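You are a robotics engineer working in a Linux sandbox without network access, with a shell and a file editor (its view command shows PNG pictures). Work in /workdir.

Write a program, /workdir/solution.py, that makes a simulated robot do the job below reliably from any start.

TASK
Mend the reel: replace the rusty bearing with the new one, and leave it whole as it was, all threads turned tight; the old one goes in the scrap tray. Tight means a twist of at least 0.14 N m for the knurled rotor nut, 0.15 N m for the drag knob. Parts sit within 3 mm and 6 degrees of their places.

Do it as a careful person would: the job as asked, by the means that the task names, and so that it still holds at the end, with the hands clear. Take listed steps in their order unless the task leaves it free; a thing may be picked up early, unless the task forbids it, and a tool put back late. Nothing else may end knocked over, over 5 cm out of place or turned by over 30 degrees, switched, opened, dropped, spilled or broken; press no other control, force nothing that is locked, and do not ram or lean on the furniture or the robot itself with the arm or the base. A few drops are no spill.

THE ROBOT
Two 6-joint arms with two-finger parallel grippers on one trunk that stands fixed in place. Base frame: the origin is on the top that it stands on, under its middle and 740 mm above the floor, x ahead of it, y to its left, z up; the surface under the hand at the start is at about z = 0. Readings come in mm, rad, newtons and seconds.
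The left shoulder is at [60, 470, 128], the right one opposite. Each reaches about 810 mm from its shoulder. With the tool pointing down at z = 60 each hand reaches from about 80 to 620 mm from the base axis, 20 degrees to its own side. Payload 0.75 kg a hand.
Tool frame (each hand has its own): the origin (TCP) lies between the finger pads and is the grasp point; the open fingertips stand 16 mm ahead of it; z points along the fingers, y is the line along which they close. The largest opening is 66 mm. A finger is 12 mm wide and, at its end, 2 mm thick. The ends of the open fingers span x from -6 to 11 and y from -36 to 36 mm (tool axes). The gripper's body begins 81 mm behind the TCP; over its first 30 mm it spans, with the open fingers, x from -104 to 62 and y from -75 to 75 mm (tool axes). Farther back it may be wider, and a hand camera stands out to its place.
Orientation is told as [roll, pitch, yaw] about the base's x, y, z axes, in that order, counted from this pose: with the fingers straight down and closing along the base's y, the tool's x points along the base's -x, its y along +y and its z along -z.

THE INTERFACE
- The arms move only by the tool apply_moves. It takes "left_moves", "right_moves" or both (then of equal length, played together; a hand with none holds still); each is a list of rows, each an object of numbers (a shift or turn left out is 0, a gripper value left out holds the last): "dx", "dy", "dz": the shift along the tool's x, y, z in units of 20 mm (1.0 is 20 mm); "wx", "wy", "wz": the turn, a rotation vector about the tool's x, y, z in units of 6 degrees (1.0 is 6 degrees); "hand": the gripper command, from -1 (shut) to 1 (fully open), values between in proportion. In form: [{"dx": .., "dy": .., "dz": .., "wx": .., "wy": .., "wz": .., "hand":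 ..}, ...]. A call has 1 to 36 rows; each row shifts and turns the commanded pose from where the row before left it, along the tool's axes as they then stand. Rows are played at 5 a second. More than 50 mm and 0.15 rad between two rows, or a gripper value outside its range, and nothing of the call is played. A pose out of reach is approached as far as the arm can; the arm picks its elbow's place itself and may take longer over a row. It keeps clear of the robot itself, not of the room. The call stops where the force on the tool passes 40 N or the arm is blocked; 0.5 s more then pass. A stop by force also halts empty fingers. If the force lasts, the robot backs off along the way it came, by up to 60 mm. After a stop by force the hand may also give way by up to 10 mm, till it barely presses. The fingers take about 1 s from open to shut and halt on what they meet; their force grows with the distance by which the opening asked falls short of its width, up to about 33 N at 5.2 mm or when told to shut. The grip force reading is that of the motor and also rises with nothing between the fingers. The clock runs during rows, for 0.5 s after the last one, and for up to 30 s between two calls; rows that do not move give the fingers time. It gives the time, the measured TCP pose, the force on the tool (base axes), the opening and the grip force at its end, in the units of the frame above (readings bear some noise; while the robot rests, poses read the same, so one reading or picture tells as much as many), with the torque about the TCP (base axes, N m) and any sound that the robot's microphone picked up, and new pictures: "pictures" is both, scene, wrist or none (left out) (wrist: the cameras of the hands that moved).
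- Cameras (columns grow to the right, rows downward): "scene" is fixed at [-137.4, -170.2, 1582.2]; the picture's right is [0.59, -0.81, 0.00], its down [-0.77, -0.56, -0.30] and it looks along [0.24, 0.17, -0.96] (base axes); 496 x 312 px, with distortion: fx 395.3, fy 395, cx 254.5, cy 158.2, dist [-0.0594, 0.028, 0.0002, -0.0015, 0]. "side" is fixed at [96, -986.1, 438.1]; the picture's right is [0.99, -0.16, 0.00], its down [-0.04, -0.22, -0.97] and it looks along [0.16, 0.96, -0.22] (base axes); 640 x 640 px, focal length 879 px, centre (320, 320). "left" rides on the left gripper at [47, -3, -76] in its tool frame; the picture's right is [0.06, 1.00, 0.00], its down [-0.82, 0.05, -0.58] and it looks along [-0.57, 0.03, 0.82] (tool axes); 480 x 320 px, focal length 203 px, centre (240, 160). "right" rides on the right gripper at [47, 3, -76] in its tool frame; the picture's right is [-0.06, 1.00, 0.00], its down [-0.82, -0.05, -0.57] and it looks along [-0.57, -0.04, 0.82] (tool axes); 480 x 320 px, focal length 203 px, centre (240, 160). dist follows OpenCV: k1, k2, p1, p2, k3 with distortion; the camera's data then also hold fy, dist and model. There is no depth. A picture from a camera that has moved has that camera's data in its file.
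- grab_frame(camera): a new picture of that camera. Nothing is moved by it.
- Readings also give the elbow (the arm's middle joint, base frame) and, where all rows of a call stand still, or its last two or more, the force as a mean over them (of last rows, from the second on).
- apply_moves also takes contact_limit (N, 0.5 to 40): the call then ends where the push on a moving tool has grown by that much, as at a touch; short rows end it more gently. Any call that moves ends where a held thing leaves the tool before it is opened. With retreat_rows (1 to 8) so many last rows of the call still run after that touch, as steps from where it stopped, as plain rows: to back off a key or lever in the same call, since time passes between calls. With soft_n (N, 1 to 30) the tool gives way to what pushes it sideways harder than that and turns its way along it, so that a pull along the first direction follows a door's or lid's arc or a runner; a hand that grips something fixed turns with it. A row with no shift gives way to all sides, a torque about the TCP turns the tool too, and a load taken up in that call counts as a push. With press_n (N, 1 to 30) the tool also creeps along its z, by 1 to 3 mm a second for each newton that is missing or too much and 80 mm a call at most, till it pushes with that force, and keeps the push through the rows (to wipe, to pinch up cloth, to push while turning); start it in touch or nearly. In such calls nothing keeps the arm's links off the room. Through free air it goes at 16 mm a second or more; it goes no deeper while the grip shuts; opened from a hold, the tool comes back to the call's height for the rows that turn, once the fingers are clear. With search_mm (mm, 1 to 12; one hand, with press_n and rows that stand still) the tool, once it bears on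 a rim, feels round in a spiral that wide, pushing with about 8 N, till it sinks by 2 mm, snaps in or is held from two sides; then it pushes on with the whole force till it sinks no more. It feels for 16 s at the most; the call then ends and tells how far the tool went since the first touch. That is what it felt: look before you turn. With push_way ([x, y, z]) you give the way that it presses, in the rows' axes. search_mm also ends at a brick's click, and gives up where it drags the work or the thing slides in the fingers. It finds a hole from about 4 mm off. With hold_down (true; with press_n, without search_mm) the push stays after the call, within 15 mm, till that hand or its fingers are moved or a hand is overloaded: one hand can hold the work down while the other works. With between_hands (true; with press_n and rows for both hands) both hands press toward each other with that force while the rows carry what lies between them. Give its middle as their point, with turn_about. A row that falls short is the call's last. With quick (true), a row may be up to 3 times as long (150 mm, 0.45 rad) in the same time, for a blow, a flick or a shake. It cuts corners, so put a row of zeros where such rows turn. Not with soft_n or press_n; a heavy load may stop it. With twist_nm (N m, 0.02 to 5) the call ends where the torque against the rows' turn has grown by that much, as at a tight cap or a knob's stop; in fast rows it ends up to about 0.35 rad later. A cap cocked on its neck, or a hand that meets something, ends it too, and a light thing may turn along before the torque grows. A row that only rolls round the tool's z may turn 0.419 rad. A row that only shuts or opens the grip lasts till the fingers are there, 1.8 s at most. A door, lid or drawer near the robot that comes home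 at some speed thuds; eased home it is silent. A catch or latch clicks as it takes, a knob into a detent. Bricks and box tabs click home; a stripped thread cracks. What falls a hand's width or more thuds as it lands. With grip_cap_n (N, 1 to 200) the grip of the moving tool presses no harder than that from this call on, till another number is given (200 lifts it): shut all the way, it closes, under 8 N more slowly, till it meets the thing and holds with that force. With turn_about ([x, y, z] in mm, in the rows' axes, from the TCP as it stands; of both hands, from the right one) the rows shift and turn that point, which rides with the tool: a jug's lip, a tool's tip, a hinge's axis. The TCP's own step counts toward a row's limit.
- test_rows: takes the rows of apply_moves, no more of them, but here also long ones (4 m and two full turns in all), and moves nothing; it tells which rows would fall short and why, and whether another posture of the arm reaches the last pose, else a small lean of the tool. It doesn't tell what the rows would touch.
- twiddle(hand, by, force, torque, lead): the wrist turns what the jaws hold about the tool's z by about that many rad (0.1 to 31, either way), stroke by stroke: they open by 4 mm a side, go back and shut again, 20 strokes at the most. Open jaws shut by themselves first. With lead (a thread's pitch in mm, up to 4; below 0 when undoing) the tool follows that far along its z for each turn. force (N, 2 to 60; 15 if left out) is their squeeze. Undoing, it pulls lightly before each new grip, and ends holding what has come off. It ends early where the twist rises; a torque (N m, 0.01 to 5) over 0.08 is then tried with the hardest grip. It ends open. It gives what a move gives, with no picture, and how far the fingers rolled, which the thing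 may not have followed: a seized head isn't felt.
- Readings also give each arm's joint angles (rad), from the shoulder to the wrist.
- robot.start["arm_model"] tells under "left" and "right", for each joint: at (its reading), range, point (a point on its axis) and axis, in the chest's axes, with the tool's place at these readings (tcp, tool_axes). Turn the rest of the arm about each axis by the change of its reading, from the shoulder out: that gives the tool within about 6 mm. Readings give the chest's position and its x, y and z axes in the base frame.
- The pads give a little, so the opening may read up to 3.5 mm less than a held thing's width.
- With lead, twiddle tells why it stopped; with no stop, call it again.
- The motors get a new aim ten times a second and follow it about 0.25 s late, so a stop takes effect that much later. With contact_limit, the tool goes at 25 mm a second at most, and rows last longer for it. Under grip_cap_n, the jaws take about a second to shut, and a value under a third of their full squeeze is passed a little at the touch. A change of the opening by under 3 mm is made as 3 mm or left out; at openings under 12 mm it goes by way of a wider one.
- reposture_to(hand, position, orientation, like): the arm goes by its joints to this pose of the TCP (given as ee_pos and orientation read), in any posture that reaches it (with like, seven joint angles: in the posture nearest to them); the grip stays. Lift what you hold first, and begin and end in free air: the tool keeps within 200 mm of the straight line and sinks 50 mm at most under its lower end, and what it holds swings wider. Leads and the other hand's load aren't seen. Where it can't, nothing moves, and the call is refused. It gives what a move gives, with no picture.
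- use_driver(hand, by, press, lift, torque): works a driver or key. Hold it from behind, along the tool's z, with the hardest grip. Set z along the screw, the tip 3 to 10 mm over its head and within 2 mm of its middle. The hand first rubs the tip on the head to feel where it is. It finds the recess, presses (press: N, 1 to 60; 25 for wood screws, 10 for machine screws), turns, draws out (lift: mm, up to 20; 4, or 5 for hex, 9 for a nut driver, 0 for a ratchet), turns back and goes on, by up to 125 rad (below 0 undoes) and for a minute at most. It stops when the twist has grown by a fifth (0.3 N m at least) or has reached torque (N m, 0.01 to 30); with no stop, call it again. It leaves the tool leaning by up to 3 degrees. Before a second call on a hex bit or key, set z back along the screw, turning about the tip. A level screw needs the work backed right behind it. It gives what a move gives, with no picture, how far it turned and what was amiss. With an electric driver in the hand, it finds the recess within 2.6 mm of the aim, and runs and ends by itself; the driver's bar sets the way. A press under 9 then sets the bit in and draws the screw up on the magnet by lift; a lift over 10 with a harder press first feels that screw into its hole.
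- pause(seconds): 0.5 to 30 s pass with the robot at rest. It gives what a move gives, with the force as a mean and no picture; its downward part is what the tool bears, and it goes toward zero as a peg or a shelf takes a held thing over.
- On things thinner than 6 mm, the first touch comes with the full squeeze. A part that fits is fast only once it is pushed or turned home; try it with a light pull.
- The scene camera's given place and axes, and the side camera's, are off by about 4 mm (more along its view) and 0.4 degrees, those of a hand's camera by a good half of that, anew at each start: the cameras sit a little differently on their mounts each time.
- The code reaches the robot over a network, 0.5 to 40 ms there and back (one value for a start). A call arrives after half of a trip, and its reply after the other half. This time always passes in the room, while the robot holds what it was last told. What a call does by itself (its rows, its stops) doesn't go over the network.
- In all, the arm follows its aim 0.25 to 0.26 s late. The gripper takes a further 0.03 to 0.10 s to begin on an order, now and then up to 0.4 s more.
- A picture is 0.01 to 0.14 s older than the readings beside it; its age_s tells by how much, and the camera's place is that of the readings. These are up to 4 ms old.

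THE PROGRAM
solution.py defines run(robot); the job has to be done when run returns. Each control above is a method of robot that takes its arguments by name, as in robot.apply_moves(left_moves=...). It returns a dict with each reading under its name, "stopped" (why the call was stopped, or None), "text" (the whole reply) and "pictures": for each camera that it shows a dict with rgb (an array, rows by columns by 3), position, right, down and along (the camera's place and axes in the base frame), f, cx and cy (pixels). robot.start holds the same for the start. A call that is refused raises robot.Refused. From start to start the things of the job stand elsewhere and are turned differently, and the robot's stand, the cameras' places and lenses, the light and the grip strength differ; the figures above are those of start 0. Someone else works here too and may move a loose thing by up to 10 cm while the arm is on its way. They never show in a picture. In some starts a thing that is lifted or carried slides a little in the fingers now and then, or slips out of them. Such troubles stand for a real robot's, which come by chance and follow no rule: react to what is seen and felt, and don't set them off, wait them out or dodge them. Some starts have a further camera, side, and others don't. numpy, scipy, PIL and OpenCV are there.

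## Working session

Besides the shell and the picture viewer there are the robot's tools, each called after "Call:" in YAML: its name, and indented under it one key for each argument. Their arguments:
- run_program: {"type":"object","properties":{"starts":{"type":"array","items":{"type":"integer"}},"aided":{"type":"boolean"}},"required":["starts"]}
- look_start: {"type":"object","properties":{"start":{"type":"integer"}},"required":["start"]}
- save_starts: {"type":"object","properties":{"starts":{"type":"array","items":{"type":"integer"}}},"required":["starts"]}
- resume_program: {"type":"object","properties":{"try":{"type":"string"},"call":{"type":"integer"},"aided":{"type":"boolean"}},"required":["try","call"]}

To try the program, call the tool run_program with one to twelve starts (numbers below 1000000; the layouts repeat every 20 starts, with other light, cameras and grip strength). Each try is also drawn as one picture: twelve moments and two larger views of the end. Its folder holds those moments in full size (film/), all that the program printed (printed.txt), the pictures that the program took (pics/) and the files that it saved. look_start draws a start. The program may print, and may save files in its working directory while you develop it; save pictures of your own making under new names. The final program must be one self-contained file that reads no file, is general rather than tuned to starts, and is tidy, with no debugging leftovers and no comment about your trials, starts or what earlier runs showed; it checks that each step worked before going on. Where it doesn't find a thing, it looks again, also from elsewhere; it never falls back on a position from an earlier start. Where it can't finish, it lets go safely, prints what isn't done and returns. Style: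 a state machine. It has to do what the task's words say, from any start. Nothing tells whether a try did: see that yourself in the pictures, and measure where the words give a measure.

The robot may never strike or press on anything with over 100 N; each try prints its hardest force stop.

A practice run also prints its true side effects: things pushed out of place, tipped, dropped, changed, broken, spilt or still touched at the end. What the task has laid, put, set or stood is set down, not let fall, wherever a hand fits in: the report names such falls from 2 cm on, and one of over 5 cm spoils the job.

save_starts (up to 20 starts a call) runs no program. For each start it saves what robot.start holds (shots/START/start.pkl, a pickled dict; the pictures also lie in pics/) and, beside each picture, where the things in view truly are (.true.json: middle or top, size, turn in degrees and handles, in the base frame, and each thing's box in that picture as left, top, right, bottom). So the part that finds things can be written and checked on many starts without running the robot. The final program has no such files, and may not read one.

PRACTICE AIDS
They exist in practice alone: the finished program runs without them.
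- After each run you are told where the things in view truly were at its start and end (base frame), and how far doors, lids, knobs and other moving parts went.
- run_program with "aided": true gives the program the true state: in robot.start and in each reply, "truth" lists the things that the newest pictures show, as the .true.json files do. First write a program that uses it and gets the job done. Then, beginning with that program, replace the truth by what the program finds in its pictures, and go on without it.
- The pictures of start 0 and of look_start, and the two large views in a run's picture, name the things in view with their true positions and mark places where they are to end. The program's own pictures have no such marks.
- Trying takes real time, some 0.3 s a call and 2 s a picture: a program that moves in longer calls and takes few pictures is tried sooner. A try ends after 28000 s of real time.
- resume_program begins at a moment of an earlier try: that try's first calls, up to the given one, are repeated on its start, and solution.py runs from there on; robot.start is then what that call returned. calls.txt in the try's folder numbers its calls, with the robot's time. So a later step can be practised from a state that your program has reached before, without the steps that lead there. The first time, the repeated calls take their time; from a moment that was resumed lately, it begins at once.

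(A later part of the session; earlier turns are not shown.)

View /workdir/v/a.jpg

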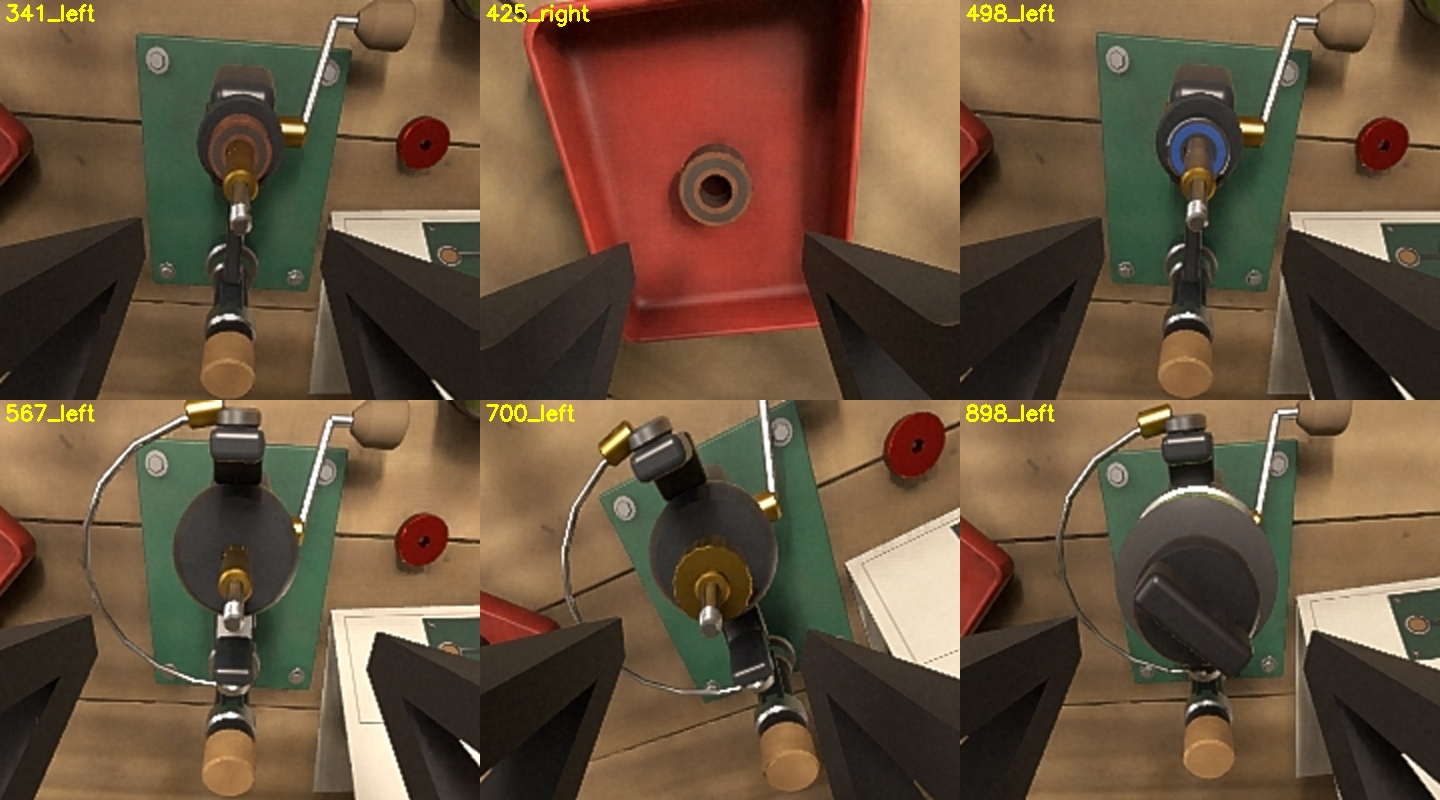

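Call:
run_program:
  starts: [143,144,145,146,147,148,149,150,151,152,153,154]

```text
start 143: the program ran to its end; ended at 1050 s after 805 calls; force stops 0; side effects: none; picture: runs/046_start143/film.png
truly, at the start (base frame, mm): new bearing middle [92.0, -132.0, 8.0], turned -61.0 degrees; reel rotor middle [200.0, 84.0, 120.0], turned -90.0 degrees; loaded spool middle [200.0, 100.0, 149.0], turned -90.0 degrees; drag pack middle [200.0, 100.0, 178.0], turned -90.0 degrees; drag knob middle [200.0, 100.0, 198.0], turned -90.0 degrees; scrap tray inside top [222.0, -184.0, 4.0], turned -90.0 degrees; leaflet middle [464.0, 304.0, 133.0], turned -85.0 degrees; scrap tray middle [222.0, -184.0, 15.0], turned -90.0 degrees
truly, at the end (base frame, mm): new bearing middle [200.0, 100.0, 103.0], turned -105.0 degrees; reel rotor middle [200.0, 84.0, 120.0], turned -90.0 degrees; loaded spool middle [201.0, 100.0, 149.0], turned -90.0 degrees; drag pack middle [200.0, 100.0, 178.0], turned -91.0 degrees; drag knob middle [200.0, 100.0, 198.0], turned 83.0 degrees; rusty bearing middle [224.0, -184.0, 12.0], turned -89.0 degrees; scrap tray inside top [222.0, -184.0, 4.0], turned -90.0 degrees; leaflet middle [464.0, 304.0, 133.0], turned -85.0 degrees; scrap tray middle [222.0, -184.0, 15.0], turned -90.0 degrees
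The reel is mended; the rusty bearing is in the tray.

start 144: the program ran to its end; ended at 1044 s after 787 calls; force stops 0; side effects: none; picture: runs/046_start144/film.png
truly, at the start (base frame, mm): new bearing middle [193.0, 7.0, 8.0], turned 31.0 degrees; reel rotor middle [150.0, 84.0, 120.0], turned -90.0 degrees; loaded spool middle [150.0, 100.0, 149.0], turned -90.0 degrees; drag knob middle [150.0, 100.0, 198.0], turned -90.0 degrees; scrap tray inside top [120.0, -144.0, 4.0], turned -112.0 degrees; leaflet middle [313.0, 376.0, 133.0], turned -93.0 degrees
truly, at the end (base frame, mm): reel rotor middle [150.0, 84.0, 120.0], turned -89.0 degrees; loaded spool middle [149.0, 100.0, 149.0], turned -90.0 degrees; drag knob middle [150.0, 100.0, 198.0], turned 77.0 degrees; rusty bearing middle [120.0, -143.0, 12.0], turned -38.0 degrees; scrap tray inside top [120.0, -144.0, 4.0], turned -112.0 degrees; leaflet middle [313.0, 376.0, 133.0], turned -93.0 degrees
lift_off: the left arm was stopped in row 1 (left hand): the held thing left the tool; the commanded pose is now the measured one
The reel is mended; the rusty bearing is in the tray.

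start 145: the program ran to its end; ended at 1027 s after 796 calls; force stops 0; side effects: none; picture: runs/046_start145/film.png
truly, at the start (base frame, mm): new bearing middle [123.0, -35.0, 8.0], turned 79.0 degrees; reel rotor middle [250.0, 84.0, 120.0], turned -90.0 degrees; loaded spool middle [250.0, 100.0, 149.0], turned -90.0 degrees; drag pack middle [250.0, 100.0, 178.0], turned -90.0 degrees; drag knob middle [250.0, 100.0, 198.0], turned -90.0 degrees; scrap tray inside top [293.0, -236.0, 4.0], turned 4.0 degrees; leaflet middle [415.0, 388.0, 133.0], turned -111.0 degrees; scrap tray middle [293.0, -236.0, 15.0], turned 4.0 degrees
truly, at the end (base frame, mm): new bearing middle [250.0, 100.0, 103.0], turned 76.0 degrees; reel rotor middle [251.0, 84.0, 120.0], turned -88.0 degrees; loaded spool middle [249.0, 100.0, 149.0], turned -90.0 degrees; drag pack middle [250.0, 99.0, 178.0], turned -90.0 degrees; drag knob middle [250.0, 100.0, 198.0], turned 70.0 degrees; rusty bearing middle [294.0, -236.0, 12.0], turned -133.0 degrees; scrap tray inside top [293.0, -236.0, 4.0], turned 4.0 degrees; leaflet middle [415.0, 388.0, 133.0], turned -111.0 degrees; scrap tray middle [293.0, -236.0, 15.0], turned 4.0 degrees
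The reel is mended; the rusty bearing is in the tray.

start 146: the program ran to its end; ended at 1028 s after 762 calls; force stops 0; side effects: none; picture: runs/046_start146/film.png
truly, at the start (base frame, mm): new bearing middle [271.0, 23.0, 8.0], turned -140.0 degrees; reel rotor middle [250.0, 134.0, 120.0], turned -90.0 degrees; loaded spool middle [250.0, 150.0, 149.0], turned -90.0 degrees; drag pack middle [250.0, 150.0, 178.0], turned -90.0 degrees; drag knob middle [250.0, 150.0, 198.0], turned -90.0 degrees; scrap tray inside top [221.0, -127.0, 4.0], turned 7.0 degrees; leaflet middle [509.0, 440.0, 133.0], turned -99.0 degrees
truly, at the end (base frame, mm): new bearing middle [250.0, 150.0, 103.0], turned -139.0 degrees; reel rotor middle [251.0, 134.0, 120.0], turned -89.0 degrees; loaded spool middle [251.0, 150.0, 149.0], turned -90.0 degrees; drag pack middle [251.0, 150.0, 178.0], turned -90.0 degrees; drag knob middle [250.0, 150.0, 198.0], turned 66.0 degrees; rusty bearing middle [221.0, -126.0, 12.0], turned -84.0 degrees; scrap tray inside top [221.0, -127.0, 4.0], turned 7.0 degrees; leaflet middle [509.0, 440.0, 133.0], turned -99.0 degrees
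The reel is mended; the rusty bearing is in the tray.

start 147: the program ran to its end; ended at 1109 s after 806 calls; force stops 0; side effects: none; picture: runs/046_start147/film.png
truly, at the start (base frame, mm): new bearing middle [212.0, -61.0, 8.0], turned 147.0 degrees; reel rotor middle [200.0, 34.0, 120.0], turned -90.0 degrees; loaded spool middle [200.0, 50.0, 149.0], turned -90.0 degrees; drag pack middle [200.0, 50.0, 178.0], turned -90.0 degrees; drag knob middle [200.0, 50.0, 198.0], turned -90.0 degrees; scrap tray inside top [162.0, -180.0, 4.0], turned -29.0 degrees; scrap tray middle [162.0, -180.0, 15.0], turned -29.0 degrees; leaflet middle [508.0, 264.0, 133.0], turned -95.0 degrees
truly, at the end (base frame, mm): new bearing middle [200.0, 50.0, 103.0], turned 177.0 degrees; reel rotor middle [200.0, 33.0, 120.0], turned -91.0 degrees; loaded spool middle [200.0, 49.0, 149.0], turned -90.0 degrees; drag pack middle [201.0, 50.0, 178.0], turned -90.0 degrees; drag knob middle [200.0, 50.0, 198.0], turned 79.0 degrees; rusty bearing middle [161.0, -182.0, 12.0], turned -110.0 degrees; scrap tray inside top [162.0, -180.0, 4.0], turned -29.0 degrees; leaflet middle [508.0, 264.0, 133.0], turned -95.0 degrees
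scrap: the right arm was stopped in row 6 (right hand): the held thing left the tool; the commanded pose is now the measured one
The reel is mended; the rusty bearing is in the tray.

start 148: the program ran to its end; ended at 1091 s after 807 calls; force stops 0; side effects: none; picture: runs/046_start148/film.png
truly, at the start (base frame, mm): new bearing middle [168.0, -3.0, 8.0], turned 152.0 degrees; reel rotor middle [300.0, 84.0, 120.0], turned -90.0 degrees; loaded spool middle [300.0, 100.0, 149.0], turned -90.0 degrees; drag pack middle [300.0, 100.0, 178.0], turned -90.0 degrees; drag knob middle [300.0, 100.0, 198.0], turned -90.0 degrees; scrap tray inside top [206.0, -155.0, 4.0], turned -63.0 degrees
truly, at the end (base frame, mm): new bearing middle [300.0, 100.0, 103.0], turned 140.0 degrees; reel rotor middle [300.0, 84.0, 120.0], turned -90.0 degrees; loaded spool middle [300.0, 99.0, 149.0], turned -93.0 degrees; drag pack middle [300.0, 99.0, 178.0], turned -90.0 degrees; drag knob middle [300.0, 100.0, 198.0], turned 44.0 degrees; rusty bearing middle [206.0, -155.0, 12.0], turned -48.0 degrees; scrap tray inside top [206.0, -155.0, 4.0], turned -63.0 degrees; leaflet middle [544.0, 457.0, 133.0], turned -98.0 degrees
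lift_off: the left arm was stopped in row 1 (left hand): the held thing left the tool; the commanded pose is now the measured one
The reel is mended; the rusty bearing is in the tray.

start 149: the program ran to its end; ended at 1101 s after 864 calls; force stops 0; side effects: none; picture: runs/046_start149/film.png
truly, at the start (base frame, mm): new bearing middle [182.0, -80.0, 8.0], turned -145.0 degrees; reel rotor middle [300.0, 84.0, 120.0], turned -90.0 degrees; loaded spool middle [300.0, 100.0, 149.0], turned -90.0 degrees; drag pack middle [300.0, 100.0, 178.0], turned -90.0 degrees; drag knob middle [300.0, 100.0, 198.0], turned -90.0 degrees; scrap tray inside top [342.0, -91.0, 4.0], turned 178.0 degrees
truly, at the end (base frame, mm): new bearing middle [300.0, 100.0, 103.0], turned -141.0 degrees; reel rotor middle [300.0, 84.0, 120.0], turned -89.0 degrees; loaded spool middle [300.0, 101.0, 149.0], turned -51.0 degrees; drag pack middle [300.0, 99.0, 178.0], turned -103.0 degrees; drag knob middle [300.0, 100.0, 198.0], turned 60.0 degrees; rusty bearing middle [343.0, -91.0, 12.0], turned -93.0 degrees; scrap tray inside top [342.0, -91.0, 4.0], turned 178.0 degrees; leaflet middle [557.0, 456.0, 133.0], turned -98.0 degrees
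pick_up: the left arm was stopped in row 5 (left hand): the held thing left the tool; the commanded pose is now the measured one
The reel is mended; the rusty bearing is in the tray.

start 150: the program ran to its end; ended at 1057 s after 817 calls; force stops 0; side effects: none; picture: runs/046_start150/film.png
truly, at the start (base frame, mm): new bearing middle [239.0, -15.0, 8.0], turned 28.0 degrees; reel rotor middle [300.0, 84.0, 120.0], turned -90.0 degrees; loaded spool middle [300.0, 100.0, 149.0], turned -90.0 degrees; drag pack middle [300.0, 100.0, 178.0], turned -90.0 degrees; drag knob middle [300.0, 100.0, 198.0], turned -90.0 degrees; scrap tray inside top [156.0, -145.0, 4.0], turned -125.0 degrees; leaflet middle [535.0, 411.0, 133.0], turned -82.0 degrees
truly, at the end (base frame, mm): new bearing middle [300.0, 100.0, 103.0], turned 28.0 degrees; reel rotor middle [300.0, 84.0, 120.0], turned -90.0 degrees; loaded spool middle [300.0, 99.0, 149.0], turned -90.0 degrees; drag pack middle [301.0, 100.0, 178.0], turned -90.0 degrees; drag knob middle [300.0, 100.0, 198.0], turned 41.0 degrees; rusty bearing middle [156.0, -143.0, 12.0], turned -124.0 degrees; scrap tray inside top [156.0, -145.0, 4.0], turned -125.0 degrees; leaflet middle [535.0, 411.0, 133.0], turned -82.0 degrees
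The reel is mended; the rusty bearing is in the tray.

start 151: the program ran to its end; ended at 1107 s after 845 calls; force stops 0; side effects: none; picture: runs/046_start151/film.png
truly, at the start (base frame, mm): new bearing middle [276.0, 21.0, 8.0], turned 148.0 degrees; reel rotor middle [300.0, 84.0, 120.0], turned -90.0 degrees; loaded spool middle [300.0, 100.0, 149.0], turned -90.0 degrees; drag pack middle [300.0, 100.0, 178.0], turned -90.0 degrees; drag knob middle [300.0, 100.0, 198.0], turned -90.0 degrees; scrap tray inside top [192.0, -187.0, 4.0], turned -104.0 degrees; leaflet middle [462.0, 502.0, 133.0], turned -109.0 degrees; scrap tray middle [192.0, -187.0, 15.0], turned -104.0 degrees
truly, at the end (base frame, mm): new bearing middle [300.0, 100.0, 103.0], turned 95.0 degrees; reel rotor middle [300.0, 84.0, 120.0], turned -89.0 degrees; loaded spool middle [301.0, 100.0, 149.0], turned -87.0 degrees; drag pack middle [301.0, 100.0, 178.0], turned 59.0 degrees; drag knob middle [300.0, 100.0, 198.0], turned 53.0 degrees; rusty bearing middle [192.0, -185.0, 12.0], turned -105.0 degrees; scrap tray inside top [192.0, -187.0, 4.0], turned -104.0 degrees; leaflet middle [462.0, 502.0, 133.0], turned -109.0 degrees; scrap tray middle [192.0, -187.0, 15.0], turned -104.0 degrees
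pick_up: the fingers did not close on the drag pack
The reel is mended; the rusty bearing is in the tray.

start 152: the program ran to its end; ended at 1061 s after 820 calls; force stops 0; side effects: none; picture: runs/046_start152/film.png
truly, at the start (base frame, mm): new bearing middle [296.0, -81.0, 8.0], turned -92.0 degrees; reel rotor middle [250.0, 134.0, 120.0], turned -90.0 degrees; loaded spool middle [250.0, 150.0, 149.0], turned -90.0 degrees; drag pack middle [250.0, 150.0, 178.0], turned -90.0 degrees; drag knob middle [250.0, 150.0, 198.0], turned -90.0 degrees; scrap tray inside top [215.0, -202.0, 4.0], turned 48.0 degrees; scrap tray middle [215.0, -202.0, 15.0], turned 48.0 degrees
truly, at the end (base frame, mm): new bearing middle [250.0, 150.0, 103.0], turned -102.0 degrees; reel rotor middle [250.0, 134.0, 120.0], turned -89.0 degrees; loaded spool middle [250.0, 149.0, 149.0], turned -89.0 degrees; drag pack middle [251.0, 150.0, 178.0], turned -90.0 degrees; drag knob middle [250.0, 150.0, 198.0], turned 63.0 degrees; rusty bearing middle [214.0, -202.0, 12.0], turned -128.0 degrees; scrap tray inside top [215.0, -202.0, 4.0], turned 48.0 degrees; leaflet middle [478.0, 514.0, 133.0], turned -75.0 degrees; scrap tray middle [215.0, -202.0, 15.0], turned 48.0 degrees
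The reel is mended; the rusty bearing is in the tray.

start 153: the program ran to its end; ended at 1042 s after 798 calls; force stops 0; side effects: none; picture: runs/046_start153/film.png
truly, at the start (base frame, mm): new bearing middle [290.0, -113.0, 8.0], turned -60.0 degrees; reel rotor middle [300.0, 34.0, 120.0], turned -90.0 degrees; loaded spool middle [300.0, 50.0, 149.0], turned -90.0 degrees; drag pack middle [300.0, 50.0, 178.0], turned -90.0 degrees; drag knob middle [300.0, 50.0, 198.0], turned -90.0 degrees; scrap tray inside top [160.0, -13.0, 4.0], turned 48.0 degrees; scrap tray middle [160.0, -13.0, 15.0], turned 48.0 degrees
truly, at the end (base frame, mm): new bearing middle [300.0, 50.0, 103.0], turned -47.0 degrees; reel rotor middle [300.0, 34.0, 120.0], turned -90.0 degrees; loaded spool middle [300.0, 50.0, 149.0], turned -90.0 degrees; drag pack middle [300.0, 50.0, 178.0], turned -90.0 degrees; drag knob middle [300.0, 50.0, 198.0], turned 57.0 degrees; rusty bearing middle [159.0, -16.0, 12.0], turned -88.0 degrees; scrap tray inside top [160.0, -13.0, 4.0], turned 48.0 degrees; leaflet middle [523.0, 418.0, 133.0], turned -102.0 degrees
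The reel is mended; the rusty bearing is in the tray.

start 154: the program ran to its end; ended at 1037 s after 787 calls; force stops 0; side effects: none; picture: runs/046_start154/film.png
truly, at the start (base frame, mm): new bearing middle [320.0, 48.0, 8.0], turned 175.0 degrees; reel rotor middle [250.0, 134.0, 120.0], turned -90.0 degrees; loaded spool middle [250.0, 150.0, 149.0], turned -90.0 degrees; drag pack middle [250.0, 150.0, 178.0], turned -90.0 degrees; drag knob middle [250.0, 150.0, 198.0], turned -90.0 degrees; scrap tray inside top [192.0, -126.0, 4.0], turned 70.0 degrees; leaflet middle [506.0, 398.0, 133.0], turned -82.0 degrees
truly, at the end (base frame, mm): new bearing middle [250.0, 150.0, 103.0], turned -124.0 degrees; reel rotor middle [251.0, 134.0, 120.0], turned -89.0 degrees; loaded spool middle [250.0, 150.0, 149.0], turned -89.0 degrees; drag pack middle [250.0, 150.0, 178.0], turned -87.0 degrees; drag knob middle [250.0, 150.0, 198.0], turned 60.0 degrees; rusty bearing middle [191.0, -126.0, 12.0], turned -125.0 degrees; scrap tray inside top [192.0, -126.0, 4.0], turned 70.0 degrees; leaflet middle [506.0, 398.0, 133.0], turned -82.0 degrees
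The reel is mended; the rusty bearing is in the tray.
```

```bash
cd /workdir; cmp solution.py old/solution_045.py && cmp solution.py runs/046_start154/solution.py && cmp solution.py runs/045_start131/solution.py && echo "same file"; grep -c "left the tool" runs/04[56]_*/printed.txt | grep -v ":0"; grep -L "reel is mended" runs/04[56]_*/printed.txt; for s in 144 147 151; do echo "== $s"; ls runs/046_start$s/pics | grep png | sed 's/.png//' | tr '\n' ' '; echo; done
python - <<'E'
import cv2,numpy as np,glob
for s in (144,147,151):
    fs=[f for f in sorted(glob.glob(f'runs/046_start{s}/pics/*.png')) if 'scene' not in f and 'side' not in f]
    fs={144:fs[-44:],147:fs[24:56],151:fs[-24:]}[s]
    ims=[]
    for f in fs:
        im=cv2.resize(cv2.imread(f)[0:220,110:370],(208,176),interpolation=cv2.INTER_AREA); cv2.putText(im,f.split('/')[-1][:-4],(3,14),0,.5,(0,255,255),1); ims.append(im)
    while len(ims)%8: ims.append(0*ims[0])
    cv2.imwrite(f'v/chk{s}.png',np.vstack([np.hstack(ims[i:i+8]) for i in range(0,len(ims),8)]))
E
```

```text
same file
runs/045_start133/printed.txt:1
runs/045_start139/printed.txt:1
runs/045_start141/printed.txt:1
runs/046_start144/printed.txt:1
runs/046_start147/printed.txt:1
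runs/046_start148/printed.txt:1
runs/046_start149/printed.txt:1
== 144
000_left 000_right 000_scene 000_side 003_scene 007_scene 012_left 015_left 019_left 022_left 024_left 027_left 030_left 095_left 098_left 112_left 116_left 130_left 132_left 145_left 150_left 174_left 178_left 200_left 202_left 215_left 219_left 285_left 287_left 300_left 303_left 330_left 333_left 345_left 348_left 375_left 378_left 390_left 394_right 397_right 399_right 401_right 404_right 406_right 414_right 417_right 419_right 432_right 436_left 439_left 449_left 451_left 496_left 499_left 501_left 513_left 515_left 564_left 567_left 569_left 579_left 581_left 664_left 667_left 669_left 680_left 682_left 720_left 723_left 725_left 738_left 740_left 759_left 762_left 764_left 778_left 781_left 839_left 
== 147
000_left 000_right 000_scene 000_side 003_scene 007_scene 012_left 015_left 019_left 022_left 024_left 027_left 030_left 096_left 099_left 112_left 119_left 134_left 138_left 150_left 154_left 178_left 181_left 193_left 198_left 264_left 266_left 278_left 283_left 314_left 316_left 328_left 332_left 360_left 362_left 375_left 379_right 381_right 384_right 386_right 389_right 391_right 399_right 405_right 408_right 411_right 413_right 424_right 426_right 428_right 440_right 445_left 447_left 458_left 460_left 505_left 508_left 509_left 513_left 516_left 518_left 532_left 535_left 585_left 588_left 590_left 601_left 603_left 689_left 692_left 694_left 704_left 706_left 740_left 743_left 745_left 755_left 759_left 780_left 783_left 785_left 799_left 801_left 858_left 
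== 151
000_left 000_right 000_scene 000_side 003_scene 007_scene 012_left 015_left 019_left 022_left 024_left 027_left 031_left 096_left 099_left 113_left 119_left 133_left 135_left 148_left 152_left 178_left 180_left 193_left 199_left 271_left 273_left 285_left 290_left 317_left 319_left 332_left 336_left 364_left 366_left 380_left 384_right 386_right 389_right 391_right 394_right 396_right 407_right 409_right 412_right 424_right 428_left 430_left 440_left 442_left 454_left 458_left 460_left 471_left 473_left 521_left 524_left 527_left 539_left 541_left 587_left 590_left 592_left 603_left 605_left 699_left 702_left 704_left 715_left 717_left 754_left 757_left 759_left 774_left 775_left 779_left 783_left 785_left 794_left 796_left 819_left 822_left 824_left 837_left 839_left 898_left 
```

View /workdir/v/chk144.png

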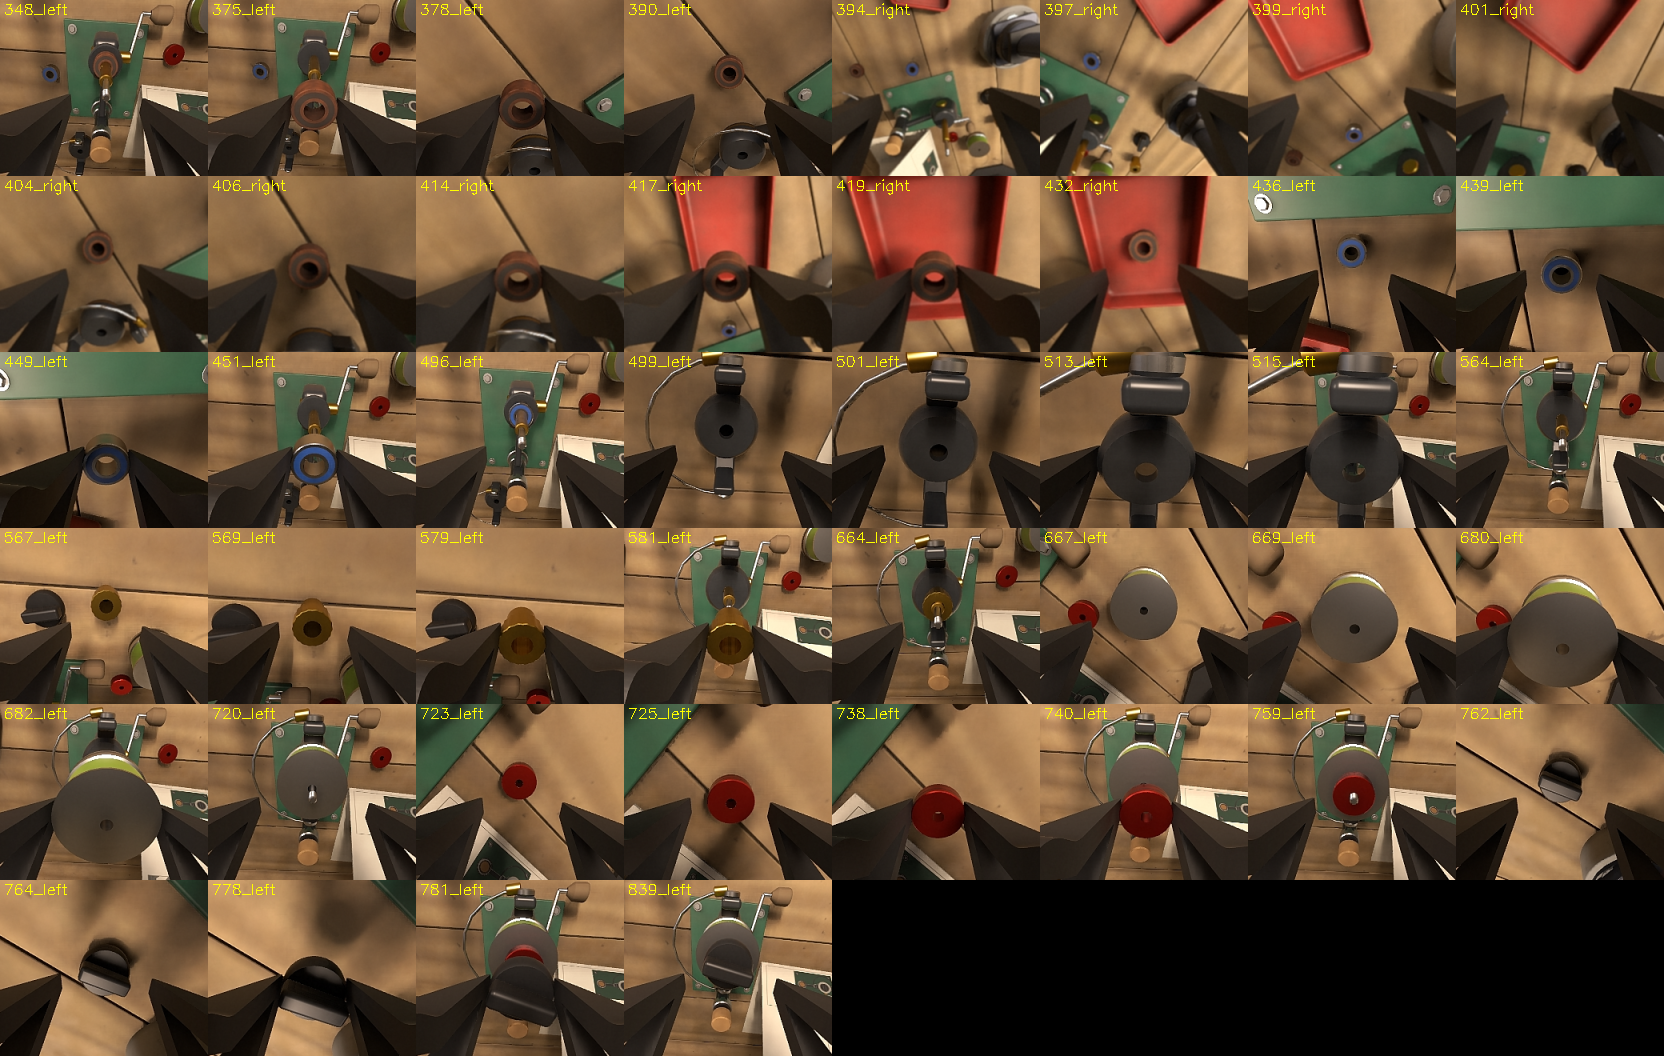

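View /workdir/v/chk147.png

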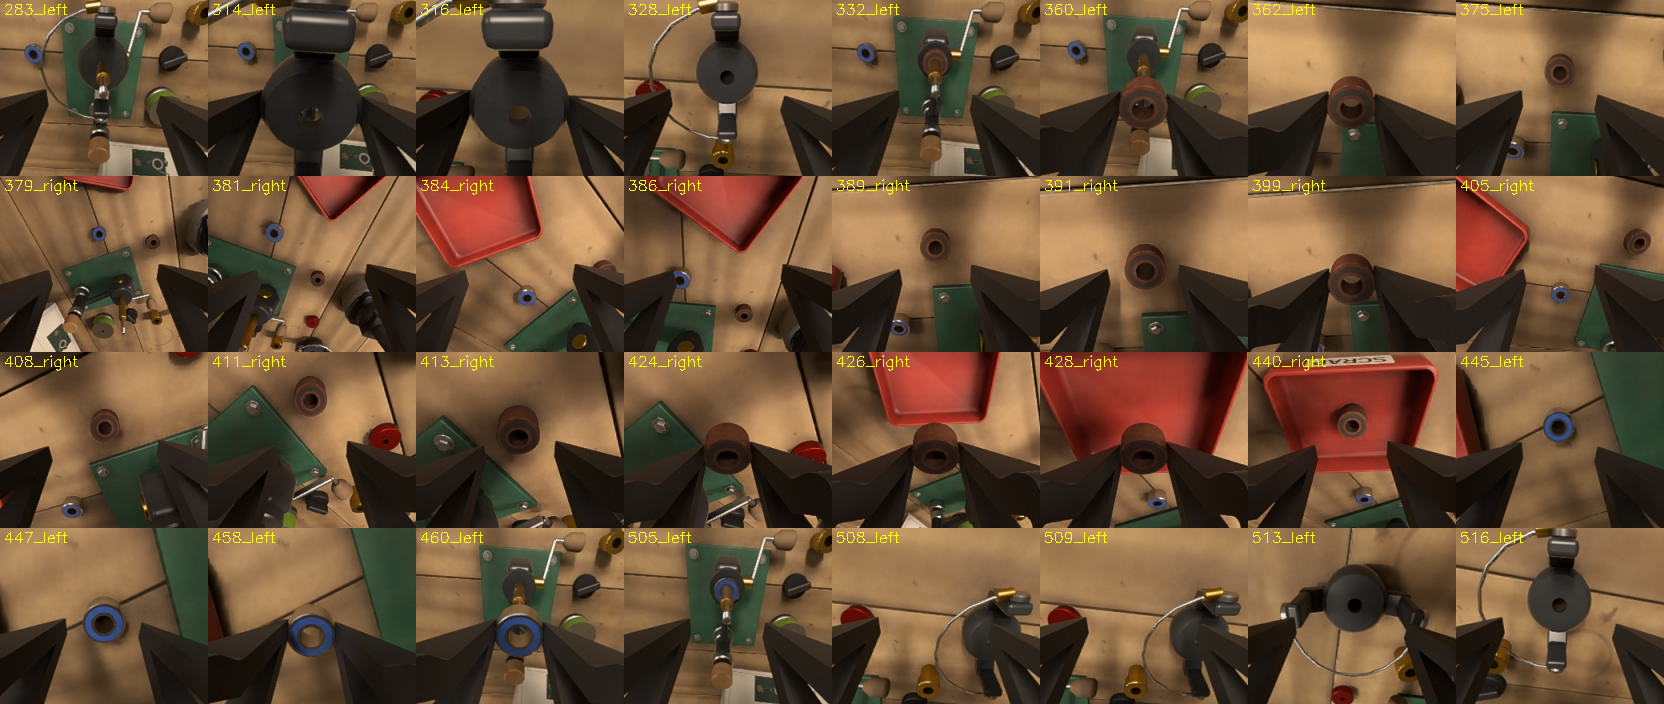

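View /workdir/v/chk151.png

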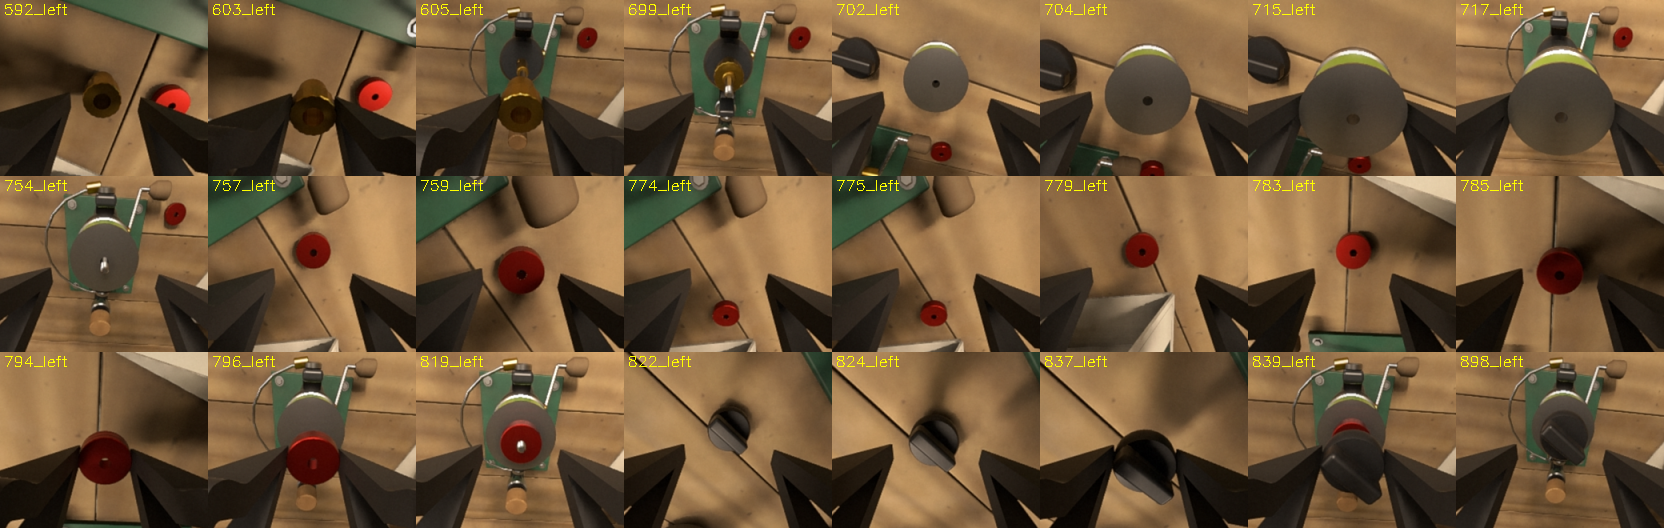

